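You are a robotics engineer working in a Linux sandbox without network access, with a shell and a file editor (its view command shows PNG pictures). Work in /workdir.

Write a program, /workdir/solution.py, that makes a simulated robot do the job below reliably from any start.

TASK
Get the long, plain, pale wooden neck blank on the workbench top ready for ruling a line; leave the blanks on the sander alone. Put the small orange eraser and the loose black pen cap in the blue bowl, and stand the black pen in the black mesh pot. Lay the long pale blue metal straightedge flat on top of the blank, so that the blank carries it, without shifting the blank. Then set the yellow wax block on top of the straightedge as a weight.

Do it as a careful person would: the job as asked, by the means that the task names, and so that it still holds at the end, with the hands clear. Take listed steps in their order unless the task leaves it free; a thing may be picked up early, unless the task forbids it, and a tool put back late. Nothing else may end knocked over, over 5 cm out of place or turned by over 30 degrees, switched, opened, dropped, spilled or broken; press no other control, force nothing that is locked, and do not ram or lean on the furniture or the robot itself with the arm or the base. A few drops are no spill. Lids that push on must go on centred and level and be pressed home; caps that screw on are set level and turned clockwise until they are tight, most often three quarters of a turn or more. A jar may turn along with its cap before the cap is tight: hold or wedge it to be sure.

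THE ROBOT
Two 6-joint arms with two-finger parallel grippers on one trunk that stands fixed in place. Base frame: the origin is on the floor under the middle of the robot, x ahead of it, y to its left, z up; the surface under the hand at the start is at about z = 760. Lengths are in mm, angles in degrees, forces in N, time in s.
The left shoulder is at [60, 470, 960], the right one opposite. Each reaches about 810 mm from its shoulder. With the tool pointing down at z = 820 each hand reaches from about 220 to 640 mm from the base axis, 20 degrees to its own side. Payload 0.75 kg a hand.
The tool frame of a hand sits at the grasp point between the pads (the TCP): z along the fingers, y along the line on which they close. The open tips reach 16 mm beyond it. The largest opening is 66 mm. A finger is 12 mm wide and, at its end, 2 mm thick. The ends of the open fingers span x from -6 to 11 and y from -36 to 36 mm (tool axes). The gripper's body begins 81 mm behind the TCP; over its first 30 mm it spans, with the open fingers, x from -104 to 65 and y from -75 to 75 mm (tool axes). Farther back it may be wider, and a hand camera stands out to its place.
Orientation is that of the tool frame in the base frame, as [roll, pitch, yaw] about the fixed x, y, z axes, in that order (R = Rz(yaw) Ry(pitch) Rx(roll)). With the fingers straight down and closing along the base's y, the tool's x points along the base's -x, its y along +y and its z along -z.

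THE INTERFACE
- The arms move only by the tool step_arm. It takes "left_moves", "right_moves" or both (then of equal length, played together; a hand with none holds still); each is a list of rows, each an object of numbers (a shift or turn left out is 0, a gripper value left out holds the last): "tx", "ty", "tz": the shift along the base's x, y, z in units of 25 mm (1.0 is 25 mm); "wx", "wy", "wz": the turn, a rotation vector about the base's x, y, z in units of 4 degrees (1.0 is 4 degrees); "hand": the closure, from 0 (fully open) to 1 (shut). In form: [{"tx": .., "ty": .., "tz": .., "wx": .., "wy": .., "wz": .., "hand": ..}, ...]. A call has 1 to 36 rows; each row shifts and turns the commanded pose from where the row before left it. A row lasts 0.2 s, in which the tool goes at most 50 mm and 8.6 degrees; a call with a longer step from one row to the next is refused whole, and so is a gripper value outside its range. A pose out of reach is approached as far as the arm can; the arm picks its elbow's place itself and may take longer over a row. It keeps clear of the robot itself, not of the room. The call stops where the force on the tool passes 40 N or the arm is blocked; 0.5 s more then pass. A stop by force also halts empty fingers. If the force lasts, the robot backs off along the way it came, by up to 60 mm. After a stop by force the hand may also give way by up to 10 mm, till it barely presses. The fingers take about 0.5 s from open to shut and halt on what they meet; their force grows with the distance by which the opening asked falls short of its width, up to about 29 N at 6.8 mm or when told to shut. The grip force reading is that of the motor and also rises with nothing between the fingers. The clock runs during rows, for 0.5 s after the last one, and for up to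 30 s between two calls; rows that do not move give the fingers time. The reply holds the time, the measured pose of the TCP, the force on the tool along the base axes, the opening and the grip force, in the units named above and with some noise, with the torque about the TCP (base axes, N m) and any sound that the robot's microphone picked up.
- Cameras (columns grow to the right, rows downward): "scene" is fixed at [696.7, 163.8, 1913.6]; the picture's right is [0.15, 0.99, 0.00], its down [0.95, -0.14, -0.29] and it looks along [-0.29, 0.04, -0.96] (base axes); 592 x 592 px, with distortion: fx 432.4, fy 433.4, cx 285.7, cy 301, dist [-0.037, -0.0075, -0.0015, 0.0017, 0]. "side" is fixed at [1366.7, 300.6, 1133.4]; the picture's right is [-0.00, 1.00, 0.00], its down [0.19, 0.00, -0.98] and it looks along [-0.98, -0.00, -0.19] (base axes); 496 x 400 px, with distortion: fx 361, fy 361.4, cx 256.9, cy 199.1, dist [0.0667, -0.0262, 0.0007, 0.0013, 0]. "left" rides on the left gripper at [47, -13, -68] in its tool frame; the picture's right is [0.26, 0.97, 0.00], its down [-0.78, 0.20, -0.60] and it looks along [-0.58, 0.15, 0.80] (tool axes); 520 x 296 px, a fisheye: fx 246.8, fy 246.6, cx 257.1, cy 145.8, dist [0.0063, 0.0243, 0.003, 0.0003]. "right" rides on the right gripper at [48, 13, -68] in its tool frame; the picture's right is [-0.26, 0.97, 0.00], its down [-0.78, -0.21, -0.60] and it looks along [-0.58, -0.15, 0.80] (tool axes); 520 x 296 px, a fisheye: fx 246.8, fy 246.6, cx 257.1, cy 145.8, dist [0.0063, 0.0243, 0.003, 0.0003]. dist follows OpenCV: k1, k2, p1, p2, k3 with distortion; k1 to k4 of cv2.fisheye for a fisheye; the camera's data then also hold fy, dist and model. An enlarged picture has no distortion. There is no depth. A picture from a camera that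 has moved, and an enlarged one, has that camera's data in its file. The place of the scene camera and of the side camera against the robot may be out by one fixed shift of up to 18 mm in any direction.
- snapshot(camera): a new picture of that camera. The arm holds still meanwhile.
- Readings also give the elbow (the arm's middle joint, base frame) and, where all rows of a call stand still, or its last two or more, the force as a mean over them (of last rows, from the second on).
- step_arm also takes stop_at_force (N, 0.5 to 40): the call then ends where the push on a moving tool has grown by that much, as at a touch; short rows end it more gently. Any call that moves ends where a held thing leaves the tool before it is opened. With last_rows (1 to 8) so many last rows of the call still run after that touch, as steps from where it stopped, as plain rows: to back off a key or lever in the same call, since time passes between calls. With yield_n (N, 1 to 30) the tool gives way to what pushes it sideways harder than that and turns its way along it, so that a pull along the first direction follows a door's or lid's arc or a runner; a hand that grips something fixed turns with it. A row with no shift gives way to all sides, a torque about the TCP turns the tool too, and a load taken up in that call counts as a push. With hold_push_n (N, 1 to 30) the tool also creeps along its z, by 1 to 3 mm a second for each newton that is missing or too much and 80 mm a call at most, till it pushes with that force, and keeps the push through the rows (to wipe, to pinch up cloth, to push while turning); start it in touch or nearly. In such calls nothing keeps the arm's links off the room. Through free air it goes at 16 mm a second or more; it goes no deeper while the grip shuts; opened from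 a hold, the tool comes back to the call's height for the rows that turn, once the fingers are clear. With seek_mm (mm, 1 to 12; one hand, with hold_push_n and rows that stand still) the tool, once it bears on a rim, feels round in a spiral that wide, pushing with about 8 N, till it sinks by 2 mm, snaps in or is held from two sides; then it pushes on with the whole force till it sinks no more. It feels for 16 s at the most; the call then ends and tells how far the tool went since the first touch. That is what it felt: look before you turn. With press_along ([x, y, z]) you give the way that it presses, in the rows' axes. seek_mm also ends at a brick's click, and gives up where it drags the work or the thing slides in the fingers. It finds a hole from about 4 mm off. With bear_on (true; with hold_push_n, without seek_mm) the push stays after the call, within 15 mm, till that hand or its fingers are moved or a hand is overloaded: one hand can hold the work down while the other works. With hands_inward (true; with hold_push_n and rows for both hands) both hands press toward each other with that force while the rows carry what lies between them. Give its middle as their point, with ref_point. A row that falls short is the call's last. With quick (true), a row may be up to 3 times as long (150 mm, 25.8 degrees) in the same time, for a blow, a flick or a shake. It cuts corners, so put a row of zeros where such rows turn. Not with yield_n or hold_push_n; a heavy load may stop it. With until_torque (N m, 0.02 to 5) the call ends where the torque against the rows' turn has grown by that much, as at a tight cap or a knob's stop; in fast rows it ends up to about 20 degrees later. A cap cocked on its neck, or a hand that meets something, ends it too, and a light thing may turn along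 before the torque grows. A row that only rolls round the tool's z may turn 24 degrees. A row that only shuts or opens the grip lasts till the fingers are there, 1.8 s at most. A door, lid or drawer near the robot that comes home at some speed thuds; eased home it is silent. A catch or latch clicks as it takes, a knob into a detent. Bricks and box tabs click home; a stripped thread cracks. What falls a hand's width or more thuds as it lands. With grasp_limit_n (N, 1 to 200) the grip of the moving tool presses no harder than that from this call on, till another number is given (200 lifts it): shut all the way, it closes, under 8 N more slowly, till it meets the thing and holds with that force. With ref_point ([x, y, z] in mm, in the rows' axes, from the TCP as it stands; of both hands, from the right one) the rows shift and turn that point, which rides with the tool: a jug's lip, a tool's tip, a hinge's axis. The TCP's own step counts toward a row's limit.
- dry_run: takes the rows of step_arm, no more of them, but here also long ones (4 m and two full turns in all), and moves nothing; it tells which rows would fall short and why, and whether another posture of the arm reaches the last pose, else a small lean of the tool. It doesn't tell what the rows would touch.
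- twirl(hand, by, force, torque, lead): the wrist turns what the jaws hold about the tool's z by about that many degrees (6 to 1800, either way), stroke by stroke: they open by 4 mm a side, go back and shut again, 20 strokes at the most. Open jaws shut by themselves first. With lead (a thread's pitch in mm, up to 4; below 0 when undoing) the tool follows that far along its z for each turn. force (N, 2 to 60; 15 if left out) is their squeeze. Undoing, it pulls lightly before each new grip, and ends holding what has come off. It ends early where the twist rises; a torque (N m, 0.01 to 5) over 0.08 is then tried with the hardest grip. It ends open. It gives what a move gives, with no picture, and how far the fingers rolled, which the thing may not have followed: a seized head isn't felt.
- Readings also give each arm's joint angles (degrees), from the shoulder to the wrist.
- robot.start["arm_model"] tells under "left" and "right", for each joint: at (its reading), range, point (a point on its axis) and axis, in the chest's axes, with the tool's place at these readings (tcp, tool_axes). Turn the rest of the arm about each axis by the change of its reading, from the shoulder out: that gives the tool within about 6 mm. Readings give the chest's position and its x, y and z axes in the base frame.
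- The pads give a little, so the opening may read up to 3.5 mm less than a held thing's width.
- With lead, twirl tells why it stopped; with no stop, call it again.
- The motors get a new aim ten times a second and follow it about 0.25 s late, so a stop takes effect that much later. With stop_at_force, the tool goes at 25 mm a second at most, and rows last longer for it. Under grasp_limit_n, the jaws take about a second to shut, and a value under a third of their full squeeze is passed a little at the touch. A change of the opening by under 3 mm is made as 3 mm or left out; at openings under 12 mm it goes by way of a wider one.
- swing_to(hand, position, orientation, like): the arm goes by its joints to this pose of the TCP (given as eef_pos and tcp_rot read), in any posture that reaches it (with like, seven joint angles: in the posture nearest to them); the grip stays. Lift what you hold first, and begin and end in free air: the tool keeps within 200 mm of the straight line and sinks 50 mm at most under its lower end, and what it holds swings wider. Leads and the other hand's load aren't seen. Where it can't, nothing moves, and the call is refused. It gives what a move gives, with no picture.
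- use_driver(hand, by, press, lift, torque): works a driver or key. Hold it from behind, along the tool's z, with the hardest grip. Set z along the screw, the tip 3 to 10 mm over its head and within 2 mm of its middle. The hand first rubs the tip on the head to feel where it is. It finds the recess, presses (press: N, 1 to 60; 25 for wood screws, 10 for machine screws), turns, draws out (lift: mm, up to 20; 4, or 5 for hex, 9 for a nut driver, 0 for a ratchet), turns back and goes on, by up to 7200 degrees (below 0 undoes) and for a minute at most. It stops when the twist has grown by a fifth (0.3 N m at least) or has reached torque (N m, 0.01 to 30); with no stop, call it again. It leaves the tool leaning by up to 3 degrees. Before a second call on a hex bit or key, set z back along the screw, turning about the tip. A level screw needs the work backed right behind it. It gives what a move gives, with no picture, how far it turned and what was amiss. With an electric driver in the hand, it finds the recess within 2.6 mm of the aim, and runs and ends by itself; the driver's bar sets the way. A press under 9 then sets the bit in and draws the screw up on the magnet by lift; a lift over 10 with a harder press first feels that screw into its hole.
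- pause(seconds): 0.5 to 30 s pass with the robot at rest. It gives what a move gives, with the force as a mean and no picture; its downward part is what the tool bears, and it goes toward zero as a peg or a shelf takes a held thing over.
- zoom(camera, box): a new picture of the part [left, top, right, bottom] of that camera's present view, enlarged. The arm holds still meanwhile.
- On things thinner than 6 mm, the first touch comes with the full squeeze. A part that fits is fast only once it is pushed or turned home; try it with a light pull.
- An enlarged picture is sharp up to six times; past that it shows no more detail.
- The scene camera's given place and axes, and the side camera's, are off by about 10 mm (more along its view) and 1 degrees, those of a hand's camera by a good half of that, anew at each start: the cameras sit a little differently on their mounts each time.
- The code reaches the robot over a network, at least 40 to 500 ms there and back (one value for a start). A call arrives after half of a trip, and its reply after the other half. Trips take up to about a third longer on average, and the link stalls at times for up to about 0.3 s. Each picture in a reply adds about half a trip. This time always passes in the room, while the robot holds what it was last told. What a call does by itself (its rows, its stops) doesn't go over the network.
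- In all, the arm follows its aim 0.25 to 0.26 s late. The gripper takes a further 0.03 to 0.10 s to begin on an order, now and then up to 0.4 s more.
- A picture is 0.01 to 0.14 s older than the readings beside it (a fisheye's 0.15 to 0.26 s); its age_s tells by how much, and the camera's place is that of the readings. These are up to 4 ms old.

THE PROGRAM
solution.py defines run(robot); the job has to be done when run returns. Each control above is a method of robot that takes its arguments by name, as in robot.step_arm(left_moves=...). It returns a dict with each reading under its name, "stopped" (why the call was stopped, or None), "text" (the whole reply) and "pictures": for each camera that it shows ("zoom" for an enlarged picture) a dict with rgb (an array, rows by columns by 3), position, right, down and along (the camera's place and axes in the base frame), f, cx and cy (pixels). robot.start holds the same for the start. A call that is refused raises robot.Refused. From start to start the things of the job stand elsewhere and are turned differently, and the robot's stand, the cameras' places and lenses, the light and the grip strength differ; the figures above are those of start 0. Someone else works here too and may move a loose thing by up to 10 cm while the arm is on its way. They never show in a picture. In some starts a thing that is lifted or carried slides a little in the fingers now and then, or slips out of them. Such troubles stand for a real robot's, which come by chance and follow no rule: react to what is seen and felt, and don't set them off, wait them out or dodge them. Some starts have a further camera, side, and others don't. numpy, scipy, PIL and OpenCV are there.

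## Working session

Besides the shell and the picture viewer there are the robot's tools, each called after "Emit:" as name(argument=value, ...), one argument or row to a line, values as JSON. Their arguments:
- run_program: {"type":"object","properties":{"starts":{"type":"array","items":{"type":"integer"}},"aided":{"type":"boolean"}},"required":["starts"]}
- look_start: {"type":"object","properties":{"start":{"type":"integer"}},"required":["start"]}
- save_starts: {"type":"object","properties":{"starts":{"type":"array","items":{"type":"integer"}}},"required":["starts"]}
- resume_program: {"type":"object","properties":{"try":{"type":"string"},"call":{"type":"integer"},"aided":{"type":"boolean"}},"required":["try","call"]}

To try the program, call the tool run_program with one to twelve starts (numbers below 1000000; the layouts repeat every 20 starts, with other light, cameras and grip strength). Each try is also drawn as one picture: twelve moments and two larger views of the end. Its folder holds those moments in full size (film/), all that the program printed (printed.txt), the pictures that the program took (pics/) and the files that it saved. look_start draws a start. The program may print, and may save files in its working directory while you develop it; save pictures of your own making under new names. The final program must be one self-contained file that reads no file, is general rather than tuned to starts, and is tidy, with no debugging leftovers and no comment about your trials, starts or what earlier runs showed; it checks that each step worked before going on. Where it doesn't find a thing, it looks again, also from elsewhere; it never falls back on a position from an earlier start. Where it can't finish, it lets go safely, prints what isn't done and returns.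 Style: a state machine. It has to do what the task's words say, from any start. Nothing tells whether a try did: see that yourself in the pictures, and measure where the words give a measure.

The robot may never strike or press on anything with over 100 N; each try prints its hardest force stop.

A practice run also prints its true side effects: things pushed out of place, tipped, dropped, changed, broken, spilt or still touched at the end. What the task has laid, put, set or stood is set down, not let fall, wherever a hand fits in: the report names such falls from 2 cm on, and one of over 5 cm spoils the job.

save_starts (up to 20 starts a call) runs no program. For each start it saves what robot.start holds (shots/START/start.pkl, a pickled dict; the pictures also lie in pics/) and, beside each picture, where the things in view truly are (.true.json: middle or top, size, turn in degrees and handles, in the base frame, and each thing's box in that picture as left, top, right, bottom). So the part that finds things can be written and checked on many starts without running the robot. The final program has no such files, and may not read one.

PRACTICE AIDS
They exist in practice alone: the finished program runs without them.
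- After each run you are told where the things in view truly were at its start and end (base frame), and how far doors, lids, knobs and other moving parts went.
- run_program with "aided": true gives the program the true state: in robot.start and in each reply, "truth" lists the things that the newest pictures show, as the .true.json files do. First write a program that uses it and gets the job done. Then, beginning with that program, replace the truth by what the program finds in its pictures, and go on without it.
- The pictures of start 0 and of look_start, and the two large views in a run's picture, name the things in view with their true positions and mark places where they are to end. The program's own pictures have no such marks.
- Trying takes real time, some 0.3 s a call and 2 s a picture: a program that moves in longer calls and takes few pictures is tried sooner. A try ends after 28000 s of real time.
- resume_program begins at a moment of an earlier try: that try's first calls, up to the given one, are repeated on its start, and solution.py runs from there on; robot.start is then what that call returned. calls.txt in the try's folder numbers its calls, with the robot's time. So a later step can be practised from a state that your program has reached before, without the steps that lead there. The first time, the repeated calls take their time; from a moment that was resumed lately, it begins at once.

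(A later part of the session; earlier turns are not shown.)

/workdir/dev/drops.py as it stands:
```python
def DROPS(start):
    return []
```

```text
truly, at the start (base frame, mm): eraser middle [398.0, 211.0, 788.0], turned 0.0 degrees; parts bowl middle [487.0, 160.0, 785.0], turned -90.0 degrees; pen cap middle [394.0, -42.0, 787.0], turned -87.0 degrees; ballpoint pen middle [388.0, 80.0, 786.0], turned 1.0 degrees; pen pot middle [571.0, 31.0, 809.0], turned -146.0 degrees; straightedge middle [328.0, 400.0, 771.0], turned -90.0 degrees; long neck blank middle [400.0, 330.0, 771.0], turned -90.0 degrees; wax block middle [532.0, 280.0, 771.0], turned -9.0 degrees; tracking knob middle [281.0, -357.0, 995.0], turned to -0.0 degrees (shut -270.0, open 270.0); shaped neck middle [491.0, -289.0, 1085.0], turned -4.0 degrees; rough neck blank middle [491.0, -292.0, 1045.0], turned -4.0 degrees; idler roller middle [267.0, -273.0, 995.0], slid to 0.0 (shut 0.0, open 6.0); disc table middle [632.0, -430.0, 976.0], turned to 0.0 degrees (shut 0.0, open 45.0); belt tension lever middle [497.0, -213.0, 997.0], turned to 0.0 degrees (shut 0.0, open 60.0); sanding disc middle [640.0, -307.0, 995.0], turned to -0.0 degrees (shut 0.0, open 360.0); sander switch middle [350.0, -291.0, 796.0], turned to -0.0 degrees (shut 0.0, open 50.0)
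truly, at the end (base frame, mm): eraser middle [492.0, 143.0, 770.0], turned -4.0 degrees; parts bowl middle [489.0, 159.0, 785.0], turned -90.0 degrees; pen cap middle [503.0, 168.0, 769.0], turned -111.0 degrees; ballpoint pen middle [570.0, 34.0, 834.0], turned 135.0 degrees; pen pot middle [571.0, 31.0, 809.0], turned -146.0 degrees; straightedge middle [403.0, 400.0, 793.0], turned -90.0 degrees; long neck blank middle [400.0, 330.0, 771.0], turned -90.0 degrees; wax block middle [407.0, 364.0, 815.0], turned -90.0 degrees; tracking knob middle [281.0, -357.0, 995.0], turned to -0.0 degrees (shut -270.0, open 270.0); shaped neck middle [491.0, -289.0, 1085.0], turned -4.0 degrees; rough neck blank middle [491.0, -292.0, 1045.0], turned -4.0 degrees; idler roller middle [267.0, -273.0, 995.0], slid to 0.0 (shut 0.0, open 6.0); disc table middle [632.0, -430.0, 976.0], turned to 0.0 degrees (shut 0.0, open 45.0); belt tension lever middle [497.0, -213.0, 997.0], turned to 0.0 degrees (shut 0.0, open 60.0); sanding disc middle [640.0, -307.0, 995.0], turned to -0.0 degrees (shut 0.0, open 360.0); sander switch middle [350.0, -291.0, 796.0], turned to -0.0 degrees (shut 0.0, open 50.0)
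truly, parts that move: tracking knob turns from -270 (shut) to 270 (open) degrees: -0 at the start, -0 to -0 on the way, -0 at the end; idler roller slides from 0 (shut) to 6 (open) mm: 0 at the start, 0 to 0 on the way, 0 at the end; disc table turns from 0 (shut) to 45 (open) degrees: 0 at the start, 0 to 0 on the way, 0 at the end; belt tension lever turns from 0 (shut) to 60 (open) degrees: 0 at the start, 0 to 0 on the way, 0 at the end; sanding disc turns from 0 (shut) to 360 (open) degrees: -0 at the start, -0 to -0 on the way, -0 at the end; sander switch turns from 0 (shut) to 50 (open) degrees: -0 at the start, -0 to -0 on the way, -0 at the end; motor pulley turns from 0 (shut) to 360 (open) degrees: -0 at the start, -0 to -0 on the way, -0 at the end
solution.py:92: RuntimeWarning: invalid value encountered in matmul
  share = np.clip((points - start) @ line / (line @ line), 0, 1)
All steps are done.

start 35: the program ran to its end; ended at 435 s after 208 calls; force stops 0; side effects: none; picture: runs/015_start35/film.png
truly, at the start (base frame, mm): eraser middle [398.0, 211.0, 788.0], turned 0.0 degrees; parts bowl middle [519.0, 143.0, 785.0], turned 81.0 degrees; pen cap middle [394.0, -42.0, 787.0], turned -87.0 degrees; ballpoint pen middle [388.0, 80.0, 786.0], turned 1.0 degrees; pen pot middle [568.0, -7.0, 809.0], turned -142.0 degrees; straightedge middle [328.0, 400.0, 771.0], turned -90.0 degrees; long neck blank middle [400.0, 330.0, 771.0], turned -90.0 degrees; wax block middle [528.0, 339.0, 771.0], turned 51.0 degrees; tracking knob middle [281.0, -357.0, 995.0], turned to -0.0 degrees (shut -270.0, open 270.0); shaped neck middle [491.0, -289.0, 1085.0], turned -4.0 degrees; rough neck blank middle [491.0, -292.0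, 1045.0], turned -4.0 degrees; idler roller middle [267.0, -273.0, 995.0], slid to 0.0 (shut 0.0, open 6.0); disc table middle [632.0, -430.0, 976.0], turned to 0.0 degrees (shut 0.0, open 45.0); belt tension lever middle [497.0, -213.0, 997.0], turned to 0.0 degrees (shut 0.0, open 60.0); sanding disc middle [640.0, -307.0, 995.0], turned to -0.0 degrees (shut 0.0, open 360.0); sander switch middle [350.0, -291.0, 796.0], turned to -0.0 degrees (shut 0.0, open 50.0)
truly, at the end (base frame, mm): eraser middle [528.0, 155.0, 770.0], turned -45.0 degrees; parts bowl middle [520.0, 142.0, 785.0], turned 81.0 degrees; pen cap middle [518.0, 126.0, 769.0], turned -126.0 degrees; ballpoint pen middle [549.0, 0.0, 830.0], turned -156.0 degrees; pen pot middle [568.0, -7.0, 809.0], turned -142.0 degrees; straightedge middle [400.0, 401.0, 793.0], turned -90.0 degrees; long neck blank middle [400.0, 330.0, 771.0], turned -90.0 degrees; wax block middle [400.0, 365.0, 815.0], turned -90.0 degrees; tracking knob middle [281.0, -357.0, 995.0], turned to -0.0 degrees (shut -270.0, open 270.0); shaped neck middle [491.0, -289.0, 1085.0], turned -4.0 degrees; rough neck blank middle [491.0, -292.0, 1045.0], turned -4.0 degrees; idler roller middle [267.0, -273.0, 995.0], slid to 0.0 (shut 0.0, open 6.0); disc table middle [632.0, -430.0, 976.0], turned to 0.0 degrees (shut 0.0, open 45.0); belt tension lever middle [497.0, -213.0, 997.0], turned to 0.0 degrees (shut 0.0, open 60.0); sanding disc middle [640.0, -307.0, 995.0], turned to -0.0 degrees (shut 0.0, open 360.0); sander switch middle [350.0, -291.0, 796.0], turned to -0.0 degrees (shut 0.0, open 50.0)
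truly, parts that move: tracking knob turns from -270 (shut) to 270 (open) degrees: -0 at the start, -0 to -0 on the way, -0 at the end; idler roller slides from 0 (shut) to 6 (open) mm: 0 at the start, 0 to 0 on the way, 0 at the end; disc table turns from 0 (shut) to 45 (open) degrees: 0 at the start, 0 to 0 on the way, 0 at the end; belt tension lever turns from 0 (shut) to 60 (open) degrees: 0 at the start, 0 to 0 on the way, 0 at the end; sanding disc turns from 0 (shut) to 360 (open) degrees: -0 at the start, -0 to -0 on the way, -0 at the end; sander switch turns from 0 (shut) to 50 (open) degrees: -0 at the start, -0 to -0 on the way, -0 at the end; motor pulley turns from 0 (shut) to 360 (open) degrees: -0 at the start, -0 to -0 on the way, -0 at the end
solution.py:92: RuntimeWarning: invalid value encountered in matmul
  share = np.clip((points - start) @ line / (line @ line), 0, 1)
All steps are done.

start 36: the program ran to its end; ended at 440 s after 204 calls; force stops 0; side effects: none; picture: runs/015_start36/film.png
truly, at the start (base frame, mm): eraser middle [398.0, 211.0, 788.0], turned 0.0 degrees; parts bowl middle [533.0, 197.0, 785.0], turned -101.0 degrees; pen cap middle [394.0, -42.0, 787.0], turned -87.0 degrees; ballpoint pen middle [388.0, 80.0, 786.0], turned 1.0 degrees; pen pot middle [562.0, 47.0, 809.0], turned 165.0 degrees; straightedge middle [328.0, 400.0, 771.0], turned -90.0 degrees; long neck blank middle [400.0, 330.0, 771.0], turned -90.0 degrees; wax block middle [552.0, 400.0, 771.0], turned 163.0 degrees; tracking knob middle [281.0, -357.0, 995.0], turned to -0.0 degrees (shut -270.0, open 270.0); shaped neck middle [491.0, -289.0, 1085.0], turned -4.0 degrees; rough neck blank middle [491.0, -292.0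, 1045.0], turned -4.0 degrees; idler roller middle [267.0, -273.0, 995.0], slid to 0.0 (shut 0.0, open 6.0); disc table middle [632.0, -430.0, 976.0], turned to 0.0 degrees (shut 0.0, open 45.0); belt tension lever middle [497.0, -213.0, 997.0], turned to 0.0 degrees (shut 0.0, open 60.0); sanding disc middle [640.0, -307.0, 995.0], turned to -0.0 degrees (shut 0.0, open 360.0); sander switch middle [350.0, -291.0, 796.0], turned to -0.0 degrees (shut 0.0, open 50.0)
truly, at the end (base frame, mm): eraser middle [533.0, 184.0, 770.0], turned -4.0 degrees; parts bowl middle [535.0, 197.0, 785.0], turned -102.0 degrees; pen cap middle [549.0, 208.0, 770.0], turned -111.0 degrees; ballpoint pen middle [568.0, 43.0, 834.0], turned -175.0 degrees; pen pot middle [562.0, 47.0, 809.0], turned 165.0 degrees; straightedge middle [398.0, 400.0, 793.0], turned -90.0 degrees; long neck blank middle [400.0, 330.0, 771.0], turned -90.0 degrees; wax block middle [400.0, 360.0, 815.0], turned 90.0 degrees; tracking knob middle [281.0, -357.0, 995.0], turned to -0.0 degrees (shut -270.0, open 270.0); shaped neck middle [491.0, -289.0, 1085.0], turned -4.0 degrees; rough neck blank middle [491.0, -292.0, 1045.0], turned -4.0 degrees; idler roller middle [267.0, -273.0, 995.0], slid to 0.0 (shut 0.0, open 6.0); disc table middle [632.0, -430.0, 976.0], turned to 0.0 degrees (shut 0.0, open 45.0); belt tension lever middle [497.0, -213.0, 997.0], turned to 0.0 degrees (shut 0.0, open 60.0); sanding disc middle [640.0, -307.0, 995.0], turned to -0.0 degrees (shut 0.0, open 360.0); sander switch middle [350.0, -291.0, 796.0], turned to -0.0 degrees (shut 0.0, open 50.0)
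truly, parts that move: tracking knob turns from -270 (shut) to 270 (open) degrees: -0 at the start, -0 to -0 on the way, -0 at the end; idler roller slides from 0 (shut) to 6 (open) mm: 0 at the start, 0 to 0 on the way, 0 at the end; disc table turns from 0 (shut) to 45 (open) degrees: 0 at the start, 0 to 0 on the way, 0 at the end; belt tension lever turns from 0 (shut) to 60 (open) degrees: 0 at the start, 0 to 0 on the way, 0 at the end; sanding disc turns from 0 (shut) to 360 (open) degrees: -0 at the start, -0 to -0 on the way, -0 at the end; sander switch turns from 0 (shut) to 50 (open) degrees: -0 at the start, -0 to -0 on the way, -0 at the end; motor pulley turns from 0 (shut) to 360 (open) degrees: -0 at the start, -0 to -0 on the way, -0 at the end
solution.py:92: RuntimeWarning: invalid value encountered in matmul
  share = np.clip((points - start) @ line / (line @ line), 0, 1)
All steps are done.

start 37: the program ran to its end; ended at 483 s after 200 calls; force stops 0; side effects: none; picture: runs/015_start37/film.png
truly, at the start (base frame, mm): eraser middle [398.0, 211.0, 788.0], turned 0.0 degrees; parts bowl middle [522.0, 155.0, 785.0], turned 6.0 degrees; pen cap middle [394.0, -42.0, 787.0], turned -87.0 degrees; ballpoint pen middle [388.0, 80.0, 786.0], turned 1.0 degrees; pen pot middle [533.0, -80.0, 809.0], turned 102.0 degrees; straightedge middle [328.0, 400.0, 771.0], turned -90.0 degrees; long neck blank middle [400.0, 330.0, 771.0], turned -90.0 degrees; wax block middle [572.0, 377.0, 771.0], turned 141.0 degrees; tracking knob middle [281.0, -357.0, 995.0], turned to -0.0 degrees (shut -270.0, open 270.0); shaped neck middle [491.0, -289.0, 1085.0], turned -4.0 degrees; rough neck blank middle [491.0, -292.0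, 1045.0], turned -4.0 degrees; idler roller middle [267.0, -273.0, 995.0], slid to 0.0 (shut 0.0, open 6.0); disc table middle [632.0, -430.0, 976.0], turned to 0.0 degrees (shut 0.0, open 45.0); belt tension lever middle [497.0, -213.0, 997.0], turned to 0.0 degrees (shut 0.0, open 60.0); sanding disc middle [640.0, -307.0, 995.0], turned to -0.0 degrees (shut 0.0, open 360.0); sander switch middle [350.0, -291.0, 796.0], turned to -0.0 degrees (shut 0.0, open 50.0)
truly, at the end (base frame, mm): eraser middle [517.0, 139.0, 770.0], turned -7.0 degrees; parts bowl middle [521.0, 156.0, 785.0], turned 6.0 degrees; pen cap middle [539.0, 163.0, 769.0], turned -127.0 degrees; ballpoint pen middle [527.0, -82.0, 834.0], turned 172.0 degrees; pen pot middle [533.0, -80.0, 809.0], turned 102.0 degrees; straightedge middle [404.0, 400.0, 793.0], turned -90.0 degrees; long neck blank middle [400.0, 330.0, 771.0], turned -90.0 degrees; wax block middle [406.0, 361.0, 815.0], turned 90.0 degrees; tracking knob middle [281.0, -357.0, 995.0], turned to -0.0 degrees (shut -270.0, open 270.0); shaped neck middle [491.0, -289.0, 1085.0], turned -4.0 degrees; rough neck blank middle [491.0, -292.0, 1045.0], turned -4.0 degrees; idler roller middle [267.0, -273.0, 995.0], slid to 0.0 (shut 0.0, open 6.0); disc table middle [632.0, -430.0, 976.0], turned to 0.0 degrees (shut 0.0, open 45.0); belt tension lever middle [497.0, -213.0, 997.0], turned to 0.0 degrees (shut 0.0, open 60.0); sanding disc middle [640.0, -307.0, 995.0], turned to -0.0 degrees (shut 0.0, open 360.0); sander switch middle [350.0, -291.0, 796.0], turned to -0.0 degrees (shut 0.0, open 50.0)
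truly, parts that move: tracking knob turns from -270 (shut) to 270 (open) degrees: -0 at the start, -0 to -0 on the way, -0 at the end; idler roller slides from 0 (shut) to 6 (open) mm: 0 at the start, 0 to 0 on the way, 0 at the end; disc table turns from 0 (shut) to 45 (open) degrees: 0 at the start, 0 to 0 on the way, 0 at the end; belt tension lever turns from 0 (shut) to 60 (open) degrees: 0 at the start, 0 to 0 on the way, 0 at the end; sanding disc turns from 0 (shut) to 360 (open) degrees: -0 at the start, -0 to -0 on the way, -0 at the end; sander switch turns from 0 (shut) to 50 (open) degrees: -0 at the start, -0 to -0 on the way, -0 at the end; motor pulley turns from 0 (shut) to 360 (open) degrees: -0 at the start, -0 to -0 on the way, -0 at the end; bar clamp screw turns from -1800 (shut) to 1710 (open) degrees: 0 at the start, 0 to 0 on the way, 0 at the end
solution.py:92: RuntimeWarning: invalid value encountered in matmul
  share = np.clip((points - start) @ line / (line @ line), 0, 1)
All steps are done.

start 38: the program ran to its end; ended at 478 s after 209 calls; force stops 0; side effects: none; picture: runs/015_start38/film.png
truly, at the start (base frame, mm): eraser middle [398.0, 211.0, 788.0], turned 0.0 degrees; parts bowl middle [527.0, 188.0, 785.0], turned -69.0 degrees; pen cap middle [394.0, -42.0, 787.0], turned -87.0 degrees; ballpoint pen middle [388.0, 80.0, 786.0], turned 1.0 degrees; pen pot middle [502.0, 5.0, 809.0], turned -64.0 degrees; straightedge middle [328.0, 400.0, 771.0], turned -90.0 degrees; long neck blank middle [400.0, 330.0, 771.0], turned -90.0 degrees; wax block middle [513.0, 348.0, 771.0], turned 107.0 degrees; tracking knob middle [281.0, -357.0, 995.0], turned to -0.0 degrees (shut -270.0, open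 270.0); shaped neck middle [491.0, -289.0, 1085.0], turned -4.0 degrees; rough neck blank middle [491.0, -292.0, 1045.0], turned -4.0 degrees; idler roller middle [267.0, -273.0, 995.0], slid to 0.0 (shut 0.0, open 6.0); disc table middle [632.0, -430.0, 976.0], turned to 0.0 degrees (shut 0.0, open 45.0); belt tension lever middle [497.0, -213.0, 997.0], turned to 0.0 degrees (shut 0.0, open 60.0); sanding disc middle [640.0, -307.0, 995.0], turned to -0.0 degrees (shut 0.0, open 360.0); sander switch middle [350.0, -291.0, 796.0], turned to -0.0 degrees (shut 0.0, open 50.0)
truly, at the end (base frame, mm): eraser middle [544.0, 191.0, 770.0], turned -64.0 degrees; parts bowl middle [529.0, 186.0, 785.0], turned -67.0 degrees; pen cap middle [527.0, 171.0, 769.0], turned -116.0 degrees; ballpoint pen middle [511.0, 3.0, 834.0], turned 178.0 degrees; pen pot middle [502.0, 5.0, 809.0], turned -64.0 degrees; straightedge middle [402.0, 399.0, 793.0], turned -89.0 degrees; long neck blank middle [400.0, 330.0, 771.0], turned -90.0 degrees; wax block middle [405.0, 364.0, 815.0], turned 91.0 degrees; tracking knob middle [281.0, -357.0, 995.0], turned to -0.0 degrees (shut -270.0, open 270.0); shaped neck middle [491.0, -289.0, 1085.0], turned -4.0 degrees; rough neck blank middle [491.0, -292.0, 1045.0], turned -4.0 degrees; idler roller middle [267.0, -273.0, 995.0], slid to 0.0 (shut 0.0, open 6.0); disc table middle [632.0, -430.0, 976.0], turned to 0.0 degrees (shut 0.0, open 45.0); belt tension lever middle [497.0, -213.0, 997.0], turned to 0.0 degrees (shut 0.0, open 60.0); sanding disc middle [640.0, -307.0, 995.0], turned to -0.0 degrees (shut 0.0, open 360.0); sander switch middle [350.0, -291.0, 796.0], turned to -0.0 degrees (shut 0.0, open 50.0)
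truly, parts that move: tracking knob turns from -270 (shut) to 270 (open) degrees: -0 at the start, -0 to -0 on the way, -0 at the end; idler roller slides from 0 (shut) to 6 (open) mm: 0 at the start, 0 to 0 on the way, 0 at the end; disc table turns from 0 (shut) to 45 (open) degrees: 0 at the start, 0 to 0 on the way, 0 at the end; belt tension lever turns from 0 (shut) to 60 (open) degrees: 0 at the start, 0 to 0 on the way, 0 at the end; sanding disc turns from 0 (shut) to 360 (open) degrees: -0 at the start, -0 to -0 on the way, -0 at the end; sander switch turns from 0 (shut) to 50 (open) degrees: -0 at the start, -0 to -0 on the way, -0 at the end; motor pulley turns from 0 (shut) to 360 (open) degrees: -0 at the start, -0 to -0 on the way, -0 at the end
solution.py:92: RuntimeWarning: invalid value encountered in matmul
  share = np.clip((points - start) @ line / (line @ line), 0, 1)
All steps are done.
```

```bash
cd /workdir; ls; wc -l src/*.py; cat dev/build.sh; cat src/p1_base.py
```

```text
dev
pics
runs
shots
solution.py
src
start0
view
  1754 src/main.py
   292 src/p1_base.py
   128 src/p2_bars.py
   146 src/p3_things.py
   209 src/p4_calib.py
   147 src/p5_world.py
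   193 src/p6_plan.py
   181 src/p7_arm.py
   458 src/p8_job.py
  3508 total
#!/bin/bash
cd /workdir/src; cat p[0-9]*.py > main.py; (cat main.py; echo; cat ../dev/drops.py; grep -v '^exec(_DROPS)' ../dev/tail.py) > ../solution.py
"""Get a neck blank ready for ruling a line.

The left arm puts the eraser and the pen cap in the bowl, stands the pen in the pot, lays the
straightedge on the blank and sets the wax block on the straightedge.

The scene camera finds the things and maps the texture of the bench. The hand camera is matched
against that map, which calibrates the cameras and the arm. A state machine (class Job) then
takes the steps in order, looks before each grasp and set-down, and checks each result.

Lengths are in mm, angles in degrees, forces in N. Poses are 4 x 4 matrices in the base frame.
"""
from collections import Counter
from dataclasses import dataclass, replace
from enum import Enum, auto
from functools import partial
from itertools import product
from typing import Callable

import cv2
import numpy as np
from scipy.ndimage import distance_transform_edt, map_coordinates
from scipy.optimize import least_squares
from scipy.spatial.transform import Rotation

BENCH = 760.0                   # height of the bench top
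BAR_HEIGHT = 22.0               # of the blank and of the straightedge
BAR_TOP = BENCH + BAR_HEIGHT
OPEN = 66.0                     # widest opening of the gripper
X, Y, Z = np.eye(3)


class Setback(Exception):
    """A step did not go as planned; the message tells what was seen or felt."""


# ---------------------------------------------------------------------------------- geometry

def rotation(vector):
    return cv2.Rodrigues(np.radians(np.asarray(vector, float)))[0]


def frame(position, axes=np.eye(3)):
    pose = np.eye(4)
    pose[:3, :3], pose[:3, 3] = axes, position
    return pose


def carry(pose, points):
    """Points given in the frame `pose`, expressed in its parent frame."""
    return np.asarray(points, float) @ pose[:3, :3].T + pose[:3, 3]


def displaced(pose, change):
    """The pose shifted by change[:3] and turned on the spot by the rotation vector change[3:]."""
    return frame(pose[:3, 3] + change[:3], rotation(change[3:]) @ pose[:3, :3])


def raised(pose, height):
    return frame(pose[:3, 3] + height * Z, pose[:3, :3])


def bottom(pose, points):
    """The height of the lowest of these points of the frame `pose`."""
    return carry(pose, points)[:, 2].min()


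def difference(goal, pose):
    """The change that displaces `pose` to `goal`."""
    turn = Rotation.from_matrix(goal[:3, :3] @ pose[:3, :3].T).as_rotvec(degrees=True)
    return np.r_[goal[:3, 3] - pose[:3, 3], turn]


def heading(vector):
    return np.degrees(np.arctan2(vector[1], vector[0]))


def wrapped(angle):
    return (angle + 180) % 360 - 180


def unit(vectors):
    return vectors / np.linalg.norm(vectors, axis=-1, keepdims=True)


def box_distance(points, low, high):
    beyond = np.maximum(low - points, points - high)
    return np.linalg.norm(np.maximum(beyond, 0), axis=-1) + np.minimum(beyond.max(axis=-1), 0)


def line_distance(points, start, end):
    line = np.subtract(end, start)
    share = np.clip((points - start) @ line / (line @ line), 0, 1)
    return np.linalg.norm(points - start - share[:, None] * line, axis=-1)


def plane_grid(low, high, level, step):
    """Points of a level grid; rows run along x, columns along y."""
    xs, ys = np.meshgrid(*(np.arange(a, b, step) for a, b in zip(low, high)), indexing='ij')
    return np.stack([xs, ys, np.full_like(xs, level, dtype=float)], -1)


def sighted_at(level, points, eye):
    """Where the lines of sight from the eye through these points cross a level."""
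    return eye + (points - eye) * (level - eye[2]) / (points[..., 2:] - eye[2])


def climb(score, start, steps, halvings):
    """Pattern search for the highest score near `start`."""
    best, top = np.array(start, float), score(start)
    moves = np.diag(np.array(steps, float))
    moves = moves[moves.any(axis=1)]
    for _ in range(halvings):
        for _ in range(25):
            before = top
            for move in (*moves, *-moves):
                value = score(best + move)
                if value > top:
                    best, top = best + move, value
            if top == before:
                break
        moves = moves / 2
    return best, top


# ---------------------------------------------------------------------------------- the arm's shape

class Kinematics:
    """Waist, shoulder, elbow and a spherical wrist, with the sizes that the robot reports."""

    USED = [0, 1, 3, 4, 5, 6]       # the third of the seven joint readings is a dummy

    def __init__(self, start):
        model = start['arm_model']['left']
        shoulder, elbow, wrist = np.array(model['point'], float)[[1, 3, 5]]
        waist, lift = model['at'][:2]
        self.shoulder = shoulder + start['chest position']
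        self.upper = (elbow - shoulder) @ rotation(-waist * Z) @ rotation(lift * Y)
        self.forearm = np.linalg.norm(wrist - elbow)
        self.hand = np.linalg.norm(model['tcp'] - wrist)
        self.limits = np.array(model['range'], float)[self.USED]

    def links(self, joints):
        """Elbow, wrist and tool pose."""
        waist = rotation(-joints[0] * Z)
        elbow = self.shoulder + waist @ rotation(joints[1] * Y) @ self.upper
        axes = waist @ rotation((joints[1] + joints[2]) * Y)
        wrist = elbow + self.forearm * axes[:, 2]
        axes = axes @ rotation(-joints[3] * Z) @ rotation(joints[4] * Y) @ rotation(-joints[5] * Z)
        return elbow, wrist, frame(wrist + self.hand * axes[:, 2], axes)

    def forward(self, joints):
        return self.links(joints)[2]

    def to_wrist(self, pose):
        return pose[:3, 3] - self.hand * pose[:3, 2] - self.shoulder

    def inverse(self, pose):
        """Joint angles with the elbow up and the wrist bent down."""
        arm = self.to_wrist(pose)
        upper = np.linalg.norm(self.upper)
        span = min(np.linalg.norm(arm), upper + self.forearm - 1)
        inner = np.degrees(np.arccos((upper**2 + span**2 - self.forearm**2) / (2 * upper * span)))
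        outer = np.degrees(np.arccos((self.forearm**2 + span**2 - upper**2) / (2 * self.forearm * span)))
        pitch = heading([arm[2], np.hypot(*arm[:2])])
        waist, lift = -heading(arm), pitch - inner - heading(self.upper[[2, 0]])
        axes = (rotation(-waist * Z) @ rotation((pitch + outer) * Y)).T @ pose[:3, :3]
        return np.array([waist, lift, pitch + outer - lift, -heading(axes[:, 2]),
                         np.degrees(np.arccos(np.clip(axes[2, 2], -1, 1))),
                         -heading([-axes[2, 0], axes[2, 1]])])


TIP = np.array([2.0, 0.0, 16.0])    # middle of the fingertips in the tool frame
TIP_WIDTH = 10.0


def finger_points(gap, side):
    """Points on the skin of one finger, in the tool frame."""
    sections = [(0, -5, 5, 1.5), (11, -8.5, 7.5, 6), (22, -12, 10, 10.5), (33, -16, 12, 15),
                (45, -20, 17, 21), (58, -25, 23, 26), (72, -27, 24, 28)]
    return np.array([TIP + [x, side * (gap / 2 + y), -back] for back, low, high, thick in sections
                     for x, y in product((low, (low + high) / 2, high), (0, thick))])


def finger_outline(gap):
    """Points on the edges by which the hand camera sees the fingers against the bench."""
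    points = []
    for side in (-1, 1):
        inner, half = side * gap / 2, TIP_WIDTH / 2
        points += [[x, inner, 0] for x in (-half / 2, 0, half / 2)] + [[half, inner + 0.75 * side, 0]]
        for back in np.linspace(2, 32, 9):
            points.append([half + 0.21 * back, inner + side * (1.5 + 0.42 * back), -back])
            points.append([-half - 0.33 * back, inner + side * 0.09 * back, -back])
    return TIP + np.array(points)


HAND_BODY = np.array([*product(np.linspace(-104, 65, 8), np.linspace(-75, 75, 7), [-81]),
                      *product((-113, 65), (-40, 0, 40), (-110, -150)),
                      *product((32, 62), (-28, 2), (-53, -68))], float)


def hand_points(gap):
    return np.vstack([finger_points(gap, -1), finger_points(gap, 1), HAND_BODY])


# ---------------------------------------------------------------------------------- pictures

class Camera:
    """One picture with its lens and pose; `hidden` marks the pixels that the robot covers."""

    def __init__(self, picture):
        self.rgb = picture['rgb']
        axes = np.array([picture['right'], picture['down'], picture['along']], float).T
        self.given = frame(picture['position'], Rotation.from_matrix(axes).as_matrix())
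        self.pose = self.given
        self.focal = np.array([picture['f'], picture.get('fy', picture['f'])])
        self.centre = np.array([picture['cx'], picture['cy']])
        self.distortion = np.array(picture.get('dist', np.zeros(5)), float)
        self.fisheye = picture.get('model') == 'fisheye'
        self.hidden = np.zeros(self.rgb.shape[:2], np.uint8)

    def project(self, points, pose=None):
        pose = self.pose if pose is None else pose
        x, y, z = np.moveaxis((points - pose[:3, 3]) @ pose[:3, :3], -1, 0)
        k = self.distortion
        if self.fisheye:
            radius = np.maximum(np.hypot(x, y), 1e-9)
            angle = np.minimum(np.arctan2(radius, z), 1.5)
            scale = angle * np.polyval([*k[3::-1], 1], angle**2) / radius
            u, v = x * scale, y * scale
        else:
            x, y = x / z, y / z
            square = np.minimum(x * x + y * y, 1.5)
            scale = np.polyval([k[4], k[1], k[0], 1], square)
            u = x * scale + 2 * k[2] * x * y + k[3] * (square + 2 * x * x)
            v = y * scale + 2 * k[3] * x * y + k[2] * (square + 2 * y * y)
        return np.stack([u, v], -1) * self.focal + self.centre

    def hide(self, points, margin):
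        """Mark the convex outline of these points, widened by `margin` pixels, as covered."""
        outline = cv2.convexHull(np.round(self.project(points)).astype(np.int32))
        cv2.fillConvexPoly(self.hidden, outline, 1)
        cv2.polylines(self.hidden, [outline], True, 1, 2 * margin)

    def sample(self, grid):
        """The colours at a grid of points, and which of them are in sight."""
        pixels = self.project(grid).astype(np.float32)
        covered = cv2.remap(self.hidden, pixels, None, cv2.INTER_NEAREST, borderValue=1)
        colours = cv2.remap(self.rgb, pixels, None, cv2.INTER_CUBIC, borderMode=cv2.BORDER_REPLICATE)
        return colours.astype(np.float32), covered == 0


@dataclass
class View:
    """Pictures taken from one place; the later ones are enlarged parts of the first."""

    cameras: list
    white: tuple = (128, 128, 128)
    blind: Callable = None      # of points and eye: the places to leave out

    @property
    def eye(self):
        return self.cameras[0].pose[:3, 3]

    def sample(self, grid):
        """Colours relative to the bench's own, and which points are in sight."""
        colours, seen = self.cameras[0].sample(grid)
        for camera in self.cameras[1:]:
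            detail, shown = camera.sample(grid)
            colours[shown], seen = detail[shown], seen | shown
        if self.blind:
            seen = seen & ~self.blind(grid, self.eye)
        return ((colours + 6) / np.add(self.white, 6)).astype(np.float32), seen

    def balance(self, bench_points):
        """Take the colour of the bare bench as white."""
        colours, seen = self.cameras[0].sample(bench_points)
        colours = colours[seen]
        if len(colours) < 20:
            colours = self.cameras[0].rgb.reshape(-1, 3)
        lightness = colours.mean(axis=1)
        self.white = np.median(colours[lightness >= 0.6 * np.percentile(lightness, 85)], axis=0)
        return self


def disc(diameter):
    return cv2.getStructuringElement(cv2.MORPH_ELLIPSE, (int(diameter) | 1,) * 2)


def ramp(value, zero, one):
    return np.clip((value - zero) / (one - zero), 0, 1).astype(np.float32)
```

```bash
cd /workdir; cat src/p2_bars.py src/p3_things.py
```

```text
# ---------------------------------------------------------------------------------- the two long bars

class Solid:
    """Something with a pose and with a body, given by points on its skin."""

    @property
    def position(self):
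        return self.pose[:3, 3]

    def local(self, points):
        return (points - self.position) @ self.pose[:3, :3]

    def distance(self, points):
        return box_distance(self.local(points), self.body.min(axis=0), self.body.max(axis=0))


@dataclass(eq=False)
class Bar(Solid):
    """The top face of the blank or of the straightedge."""
    name: str
    length: float
    widths: tuple               # at its two ends
    blueness: float             # how much blue counts, besides lightness, in telling it from the rest
    pose: np.ndarray = None     # middle of the top face, x along the bar

    @property
    def body(self):
        return np.vstack([block(share * self.length, max(self.widths), -BAR_HEIGHT)
                          for share in np.linspace(0.1, 1, 10)])

    def outline(self, widths):
        """Points round the top face in the bar's frame, with their outward normals."""
        points, normals = [], []
        for side, width in zip((-1, 1), widths):
            for along in np.linspace(-0.49, 0.49, 70):
                points.append([along * self.length, side * np.interp(along, (-0.5, 0.5), widths) / 2, 0])
                normals.append(side * Y)
            for across in np.linspace(-0.4, 0.4, 12):
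                points.append([side * self.length / 2, across * width, 0])
                normals.append(side * X)
        return np.array(points), np.array(normals)

    def inset(self, points):
        """How far inside the outline the points lie, seen from above."""
        local = self.local(points)
        half = np.interp(local[..., 0] / self.length, (-0.5, 0.5), self.widths) / 2
        return np.minimum(half - np.abs(local[..., 1]), self.length / 2 - np.abs(local[..., 0]))

    def shade(self, view, grid):
        colours, seen = view.sample(grid)
        logs = np.log(colours)
        return logs[..., 1] + self.blueness * (logs[..., 2] - logs[..., 0]), seen

    def contrast(self, view, pose, points, normals, depth):
        """The mean step in shade, from -1 to 1, across the outline and the foot of a blue side."""
        points, normals = carry(pose, points), normals @ pose[:3, :3].T
        foot = (((view.eye - points) * normals).sum(axis=1) > 0) & (self.blueness > 0)
        points, normals = np.vstack([points, points[foot] - BAR_HEIGHT * Z]), np.vstack([normals, normals[foot]])
        shade, seen = self.shade(view, points + depth * np.array([-1, -0.5, 0.5, 1])[:, None, None] * normals)
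        seen = seen.all(axis=0)
        step = (shade[:2].mean(axis=0) - shade[2:].mean(axis=0)) / 0.25
        return np.tanh(step) @ seen / max(seen.sum(), 0.75 * len(seen))

    def candidates(self, view):
        """The most likely (x, y, yaw) anywhere in front of the arm."""
        step, yaws = 4.0, np.arange(70, 110.1, 0.7)
        grid = plane_grid((100, -400), (800, 1200), BAR_TOP, step)
        shade, seen = self.shade(view, grid)
        seen = cv2.erode(seen.astype(np.uint8), disc(5))
        slopes = [np.tanh(slope / 0.06) * seen for slope in np.gradient(cv2.GaussianBlur(shade, (0, 0), 1))]
        points, normals = self.outline([np.mean(self.widths)] * 2)
        half = np.array([0.25, 0.52]) * self.length // step
        scores = np.zeros((len(yaws), *shade.shape))
        for score, yaw in zip(scores, yaws):
            turn = rotation(yaw * Z)[:2]
            cells = tuple(np.round(points @ turn.T / step + half).astype(int).T)
            for slope, weights in zip(slopes, turn @ normals.T):
                kernel = np.zeros((2 * half + 1).astype(int), np.float32)
                np.add.at(kernel, cells, -weights)
                score += cv2.filter2D(slope, -1, kernel, borderType=cv2.BORDER_CONSTANT)
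        for _ in range(3):
            turn, i, j = np.unravel_index(scores.argmax(), scores.shape)
            yield [*grid[i, j, :2], yaws[turn]]
            scores[:, max(i - 6, 0):i + 7] = 0

    def fit(self, view, guess, level, stretch):
        """Refine (x, y, yaw); `stretch` leaves the picture's scale free. Gives quality, pose and widths."""
        def placed(values):
            return frame([*values[:2], level], rotation(values[2] * Z))

        fits = []
        for widths in {self.widths, self.widths[::-1]}:
            points, normals = self.outline(widths)

            def score(values, depth):
                return self.contrast(view, placed(values), points * values[3], normals, depth)

            values = np.array([*guess, 1.0])
            for depth in (10, 5, 2.5):
                slides = np.outer(np.arange(-16, 17) * depth / 2, [*placed(values)[:2, 0], 0, 0])
                values = max(values + slides, key=lambda values: score(values, depth))
                steps = np.array([0.4, 0.8, 0.06, 0.002 * stretch]) * depth
                values, top = climb(lambda values: score(values, depth), values, steps, 3)
            fits.append(((score(values, 5) + top) / 2, placed(values), widths))
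        quality, pose, widths = max(fits, key=lambda fit: fit[0])
        colours, seen = view.sample(carry(pose, plane_grid((-380, -12), (381, 13), 0, 12.0)))
        tint = np.tanh((np.log(colours[..., 2] / colours[..., 0]) - 0.08) / 0.05) * seen
        self.tint = tint.mean()
        return quality + 0.3 * min(np.sign(self.blueness) * tint.mean(), 0), pose, widths

    def locate(self, view, support=None, stretch=False):
        """Find the bar, on the bench or on the bar `support`, and tell whether that succeeded."""
        guesses = list(self.candidates(view))
        if self.pose is not None:
            guesses.append([*sighted_at(BAR_TOP, self.position, view.eye)[:2], heading(self.pose[:, 0])])
        fits = []
        for *point, yaw in guesses:
            middle = sighted_at(BAR_TOP + BAR_HEIGHT, np.r_[point, BAR_TOP], view.eye)
            if support is None or support.pose is None or support.inset(middle) < 0:
                middle = np.r_[point, BAR_TOP]
            fits.append(self.fit(view, [*middle[:2], yaw], middle[2], stretch))
        quality, pose, widths = max(fits, key=lambda fit: fit[0])
        self.quality = quality; self.dbg = fits
        if quality > 0.4:
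            self.pose, self.widths = pose, widths
        return quality > 0.4


# ---------------------------------------------------------------------------------- the loose things

def tinted(hue, spread, weak, strong):
    """Evidence from hue and saturation, both taken in the plane of log(r/g) and log(g/b)."""
    def evidence(colours, step):
        logs = np.log(cv2.GaussianBlur(colours, (0, 0), 0.8))
        chroma = [logs[..., 0] - logs[..., 1], logs[..., 1] - logs[..., 2]]
        off_hue = np.abs(wrapped(heading(chroma) - hue))
        likeness = (ramp(np.hypot(*chroma), weak, strong) * ramp(off_hue, spread + 8, spread)
                    * ramp(colours.max(axis=-1), 0.2, 0.3))
        return cv2.morphologyEx(likeness, cv2.MORPH_CLOSE, disc(12 / step))
    return evidence


def thin_and_black(colours, step):
    """Darker than its surroundings, not blue, and neither wide nor as long as a bar's shadow."""
    value = cv2.morphologyEx(colours.max(axis=-1), cv2.MORPH_OPEN, disc(5 / step))
    surround = np.minimum(*(cv2.morphologyEx(value, cv2.MORPH_CLOSE, shape)
                            for shape in (disc(24 / step), np.ones((1, int(170 / step) | 1)))))
    smooth = cv2.GaussianBlur(colours, (0, 0), 1.5 / step)
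    return (ramp(value / surround, 0.72, 0.5) * ramp(value, 0.7, 0.5)
            * ramp(smooth[..., 2] / smooth[..., 0], 2.2, 1.6))


def black_mesh(colours, step):
    solid = cv2.morphologyEx(colours.max(axis=-1), cv2.MORPH_OPEN, disc(7 / step))
    logs = np.log(cv2.GaussianBlur(colours, (0, 0), 3 / step))
    return ramp(solid, 0.85, 0.65) * ramp(np.ptp(logs, axis=-1), 0.38, 0.24)


def block(length, width, height):
    return np.array([*product((-length / 2, length / 2), (-width / 2, width / 2), (0, height))])


def circle(radius, count=24):
    angles = np.linspace(0, 2 * np.pi, count, endpoint=False)
    return radius * np.c_[np.cos(angles), np.sin(angles)]


def rod(*sections):
    """A lying round body, alike at both ends, from (distance from its middle, radius) pairs."""
    thickest = max(radius for _, radius in sections)
    return np.array([[end * x, y, z + thickest]
                     for end in (-1, 1) for x, radius in sections for y, z in circle(radius, 8)])


def vessel(*sections):
    """A standing round body from (height, radius) pairs."""
    return np.array([[x, y, z] for z, radius in sections for x, y in circle(radius)])


@dataclass(eq=False)
class Thing(Solid):
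    """A loose thing: its shape, how it is recognised, and where it was last seen."""
    name: str
    body: np.ndarray            # convex; x along the thing, z up from what it rests on
    evidence: Callable          # of colours and grid step: from 0 to 1, how like the thing each looks
    period: int                 # the turn after which it is the same; 0 if it is round
    hull: np.ndarray = None     # the part that the evidence shows, if not the whole body
    mark: tuple = None          # a point and its colour, which tell the two ends apart
    margin: float = 16          # width of the band round the outline that must look unlike it
    sure: float = 0.58          # the overlap from which it counts as found in a new place
    pose: np.ndarray = None

    def __post_init__(self):
        self.hull = self.body if self.hull is None else self.hull

    @property
    def size(self):
        return np.ptp(self.hull, axis=0)

    def outside(self, pose, eye, grid):
        """How far the grid's points lie outside the outline that the thing shows to the eye."""
        flat = sighted_at(grid.flat[2], carry(pose, self.hull), eye)[:, :2]
        corners = cv2.convexHull(flat.astype(np.float32))[:, 0]
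        edges = np.roll(corners, -1, axis=0) - corners
        normals = edges[:, ::-1] * [1, -1] / np.linalg.norm(edges, axis=1, keepdims=True)
        return (grid[..., :2] @ normals.T - (corners * normals).sum(axis=1)).max(axis=-1)

    def look(self, view, low, high, level, step):
        """A grid at half the thing's height, the evidence on it and what of it is in sight."""
        grid = plane_grid(low, high, level + self.size[2] / 2, step)
        colours, seen = view.sample(grid)
        if seen.any():
            colours = colours[tuple(distance_transform_edt(~seen, return_distances=False, return_indices=True))]
        return grid, self.evidence(colours, step) * seen, seen

    def candidates(self, view, low, high, level, allowed):
        """The most likely (x, y, yaw) between the corners `low` and `high`."""
        step = np.clip(self.size.min() / 6, 1.5, 3)
        reach = np.linalg.norm(self.size) / 2 + self.margin
        centre = (low + high) / 2
        grid, evidence, seen = self.look(view, low - reach, high + reach, level, step)
        patch = plane_grid(centre - reach, centre + reach, grid[0, 0, 2], step)
        yaws = np.arange(0, np.clip(self.period, 1, 180), min(15, 700 / self.size[0]))
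        scores = []
        for yaw in yaws:
            outside = self.outside(frame([*centre, level], rotation(yaw * Z)), view.eye, patch)
            inner, whole = (outside < 0).astype(np.float32), (outside < self.margin).astype(np.float32)
            hit, stray, shown = (cv2.filter2D(image, -1, kernel, borderType=cv2.BORDER_CONSTANT)
                                 for image, kernel in ((evidence, inner), (evidence, whole - inner),
                                                       (seen.astype(np.float32), inner)))
            scores.append(hit / (np.maximum(shown, 0.5 * inner.sum()) + stray))
        scores = np.array(scores)
        best = scores.max(axis=0) * allowed(grid)
        for _ in range(3):
            cell = np.unravel_index(best.argmax(), best.shape)
            if best[cell] < 0.25:
                return
            for flip in range(0, max(self.period, 1), 180):
                yield [*grid[cell][:2], yaws[scores[:, cell[0], cell[1]].argmax()] + flip]
            best[np.linalg.norm(grid - grid[cell], axis=-1) < self.size[0] / 2] = 0

    def fit(self, view, guess, level):
        """Refine (x, y, yaw). Gives the overlap of outline and evidence, and the pose."""
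        step = np.clip(self.size.min() / 12, 1, 2.5)
        start = frame([*guess[:2], level], rotation(guess[2] * Z))
        reach = np.linalg.norm(self.size) / 2 + 40
        grid, evidence, seen = self.look(view, start[:2, 3] - reach, start[:2, 3] + reach, level, step)
        outside = self.outside(start, view.eye, grid)
        area, near = (outside < 0).sum(), outside < self.margin + 20
        grid, evidence, seen = grid[near][None], evidence[near], seen[near]

        def placed(values):
            return start @ frame([*values[:2], 0], rotation(values[2] * Z))

        def shares(values, margin):
            """The evidence in the outline, what is in sight of it, and the evidence round it."""
            outside = self.outside(placed(values), view.eye, grid)[0]
            inner = ramp(outside, step, -step)
            return np.array([evidence @ inner, seen @ inner,
                             evidence @ (ramp(outside, margin + step, margin) - inner)]) / area

        steps = [4 * step, 2 * step, 250 / self.size[0] * bool(self.period)]
        values, _ = climb(lambda values: shares(values, 5) @ [1, -0.4, -0.3] - 0.001 * np.hypot(*values[:2]),
                          np.zeros(3), steps, 4)
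        hit, shown, stray = shares(values, self.margin)
        quality = hit / (max(shown, 0.4) + stray)
        if self.mark is not None:
            point, colour = self.mark
            patch = carry(placed(values), plane_grid((-6, -6), (7, 7), 0, 3.0) + point)
            off_colour = np.linalg.norm(np.median(view.sample(patch)[0], axis=(0, 1)) - colour)
            quality += 0.05 * (1 - min(off_colour / 0.4, 1))
        return quality, placed(values)
```

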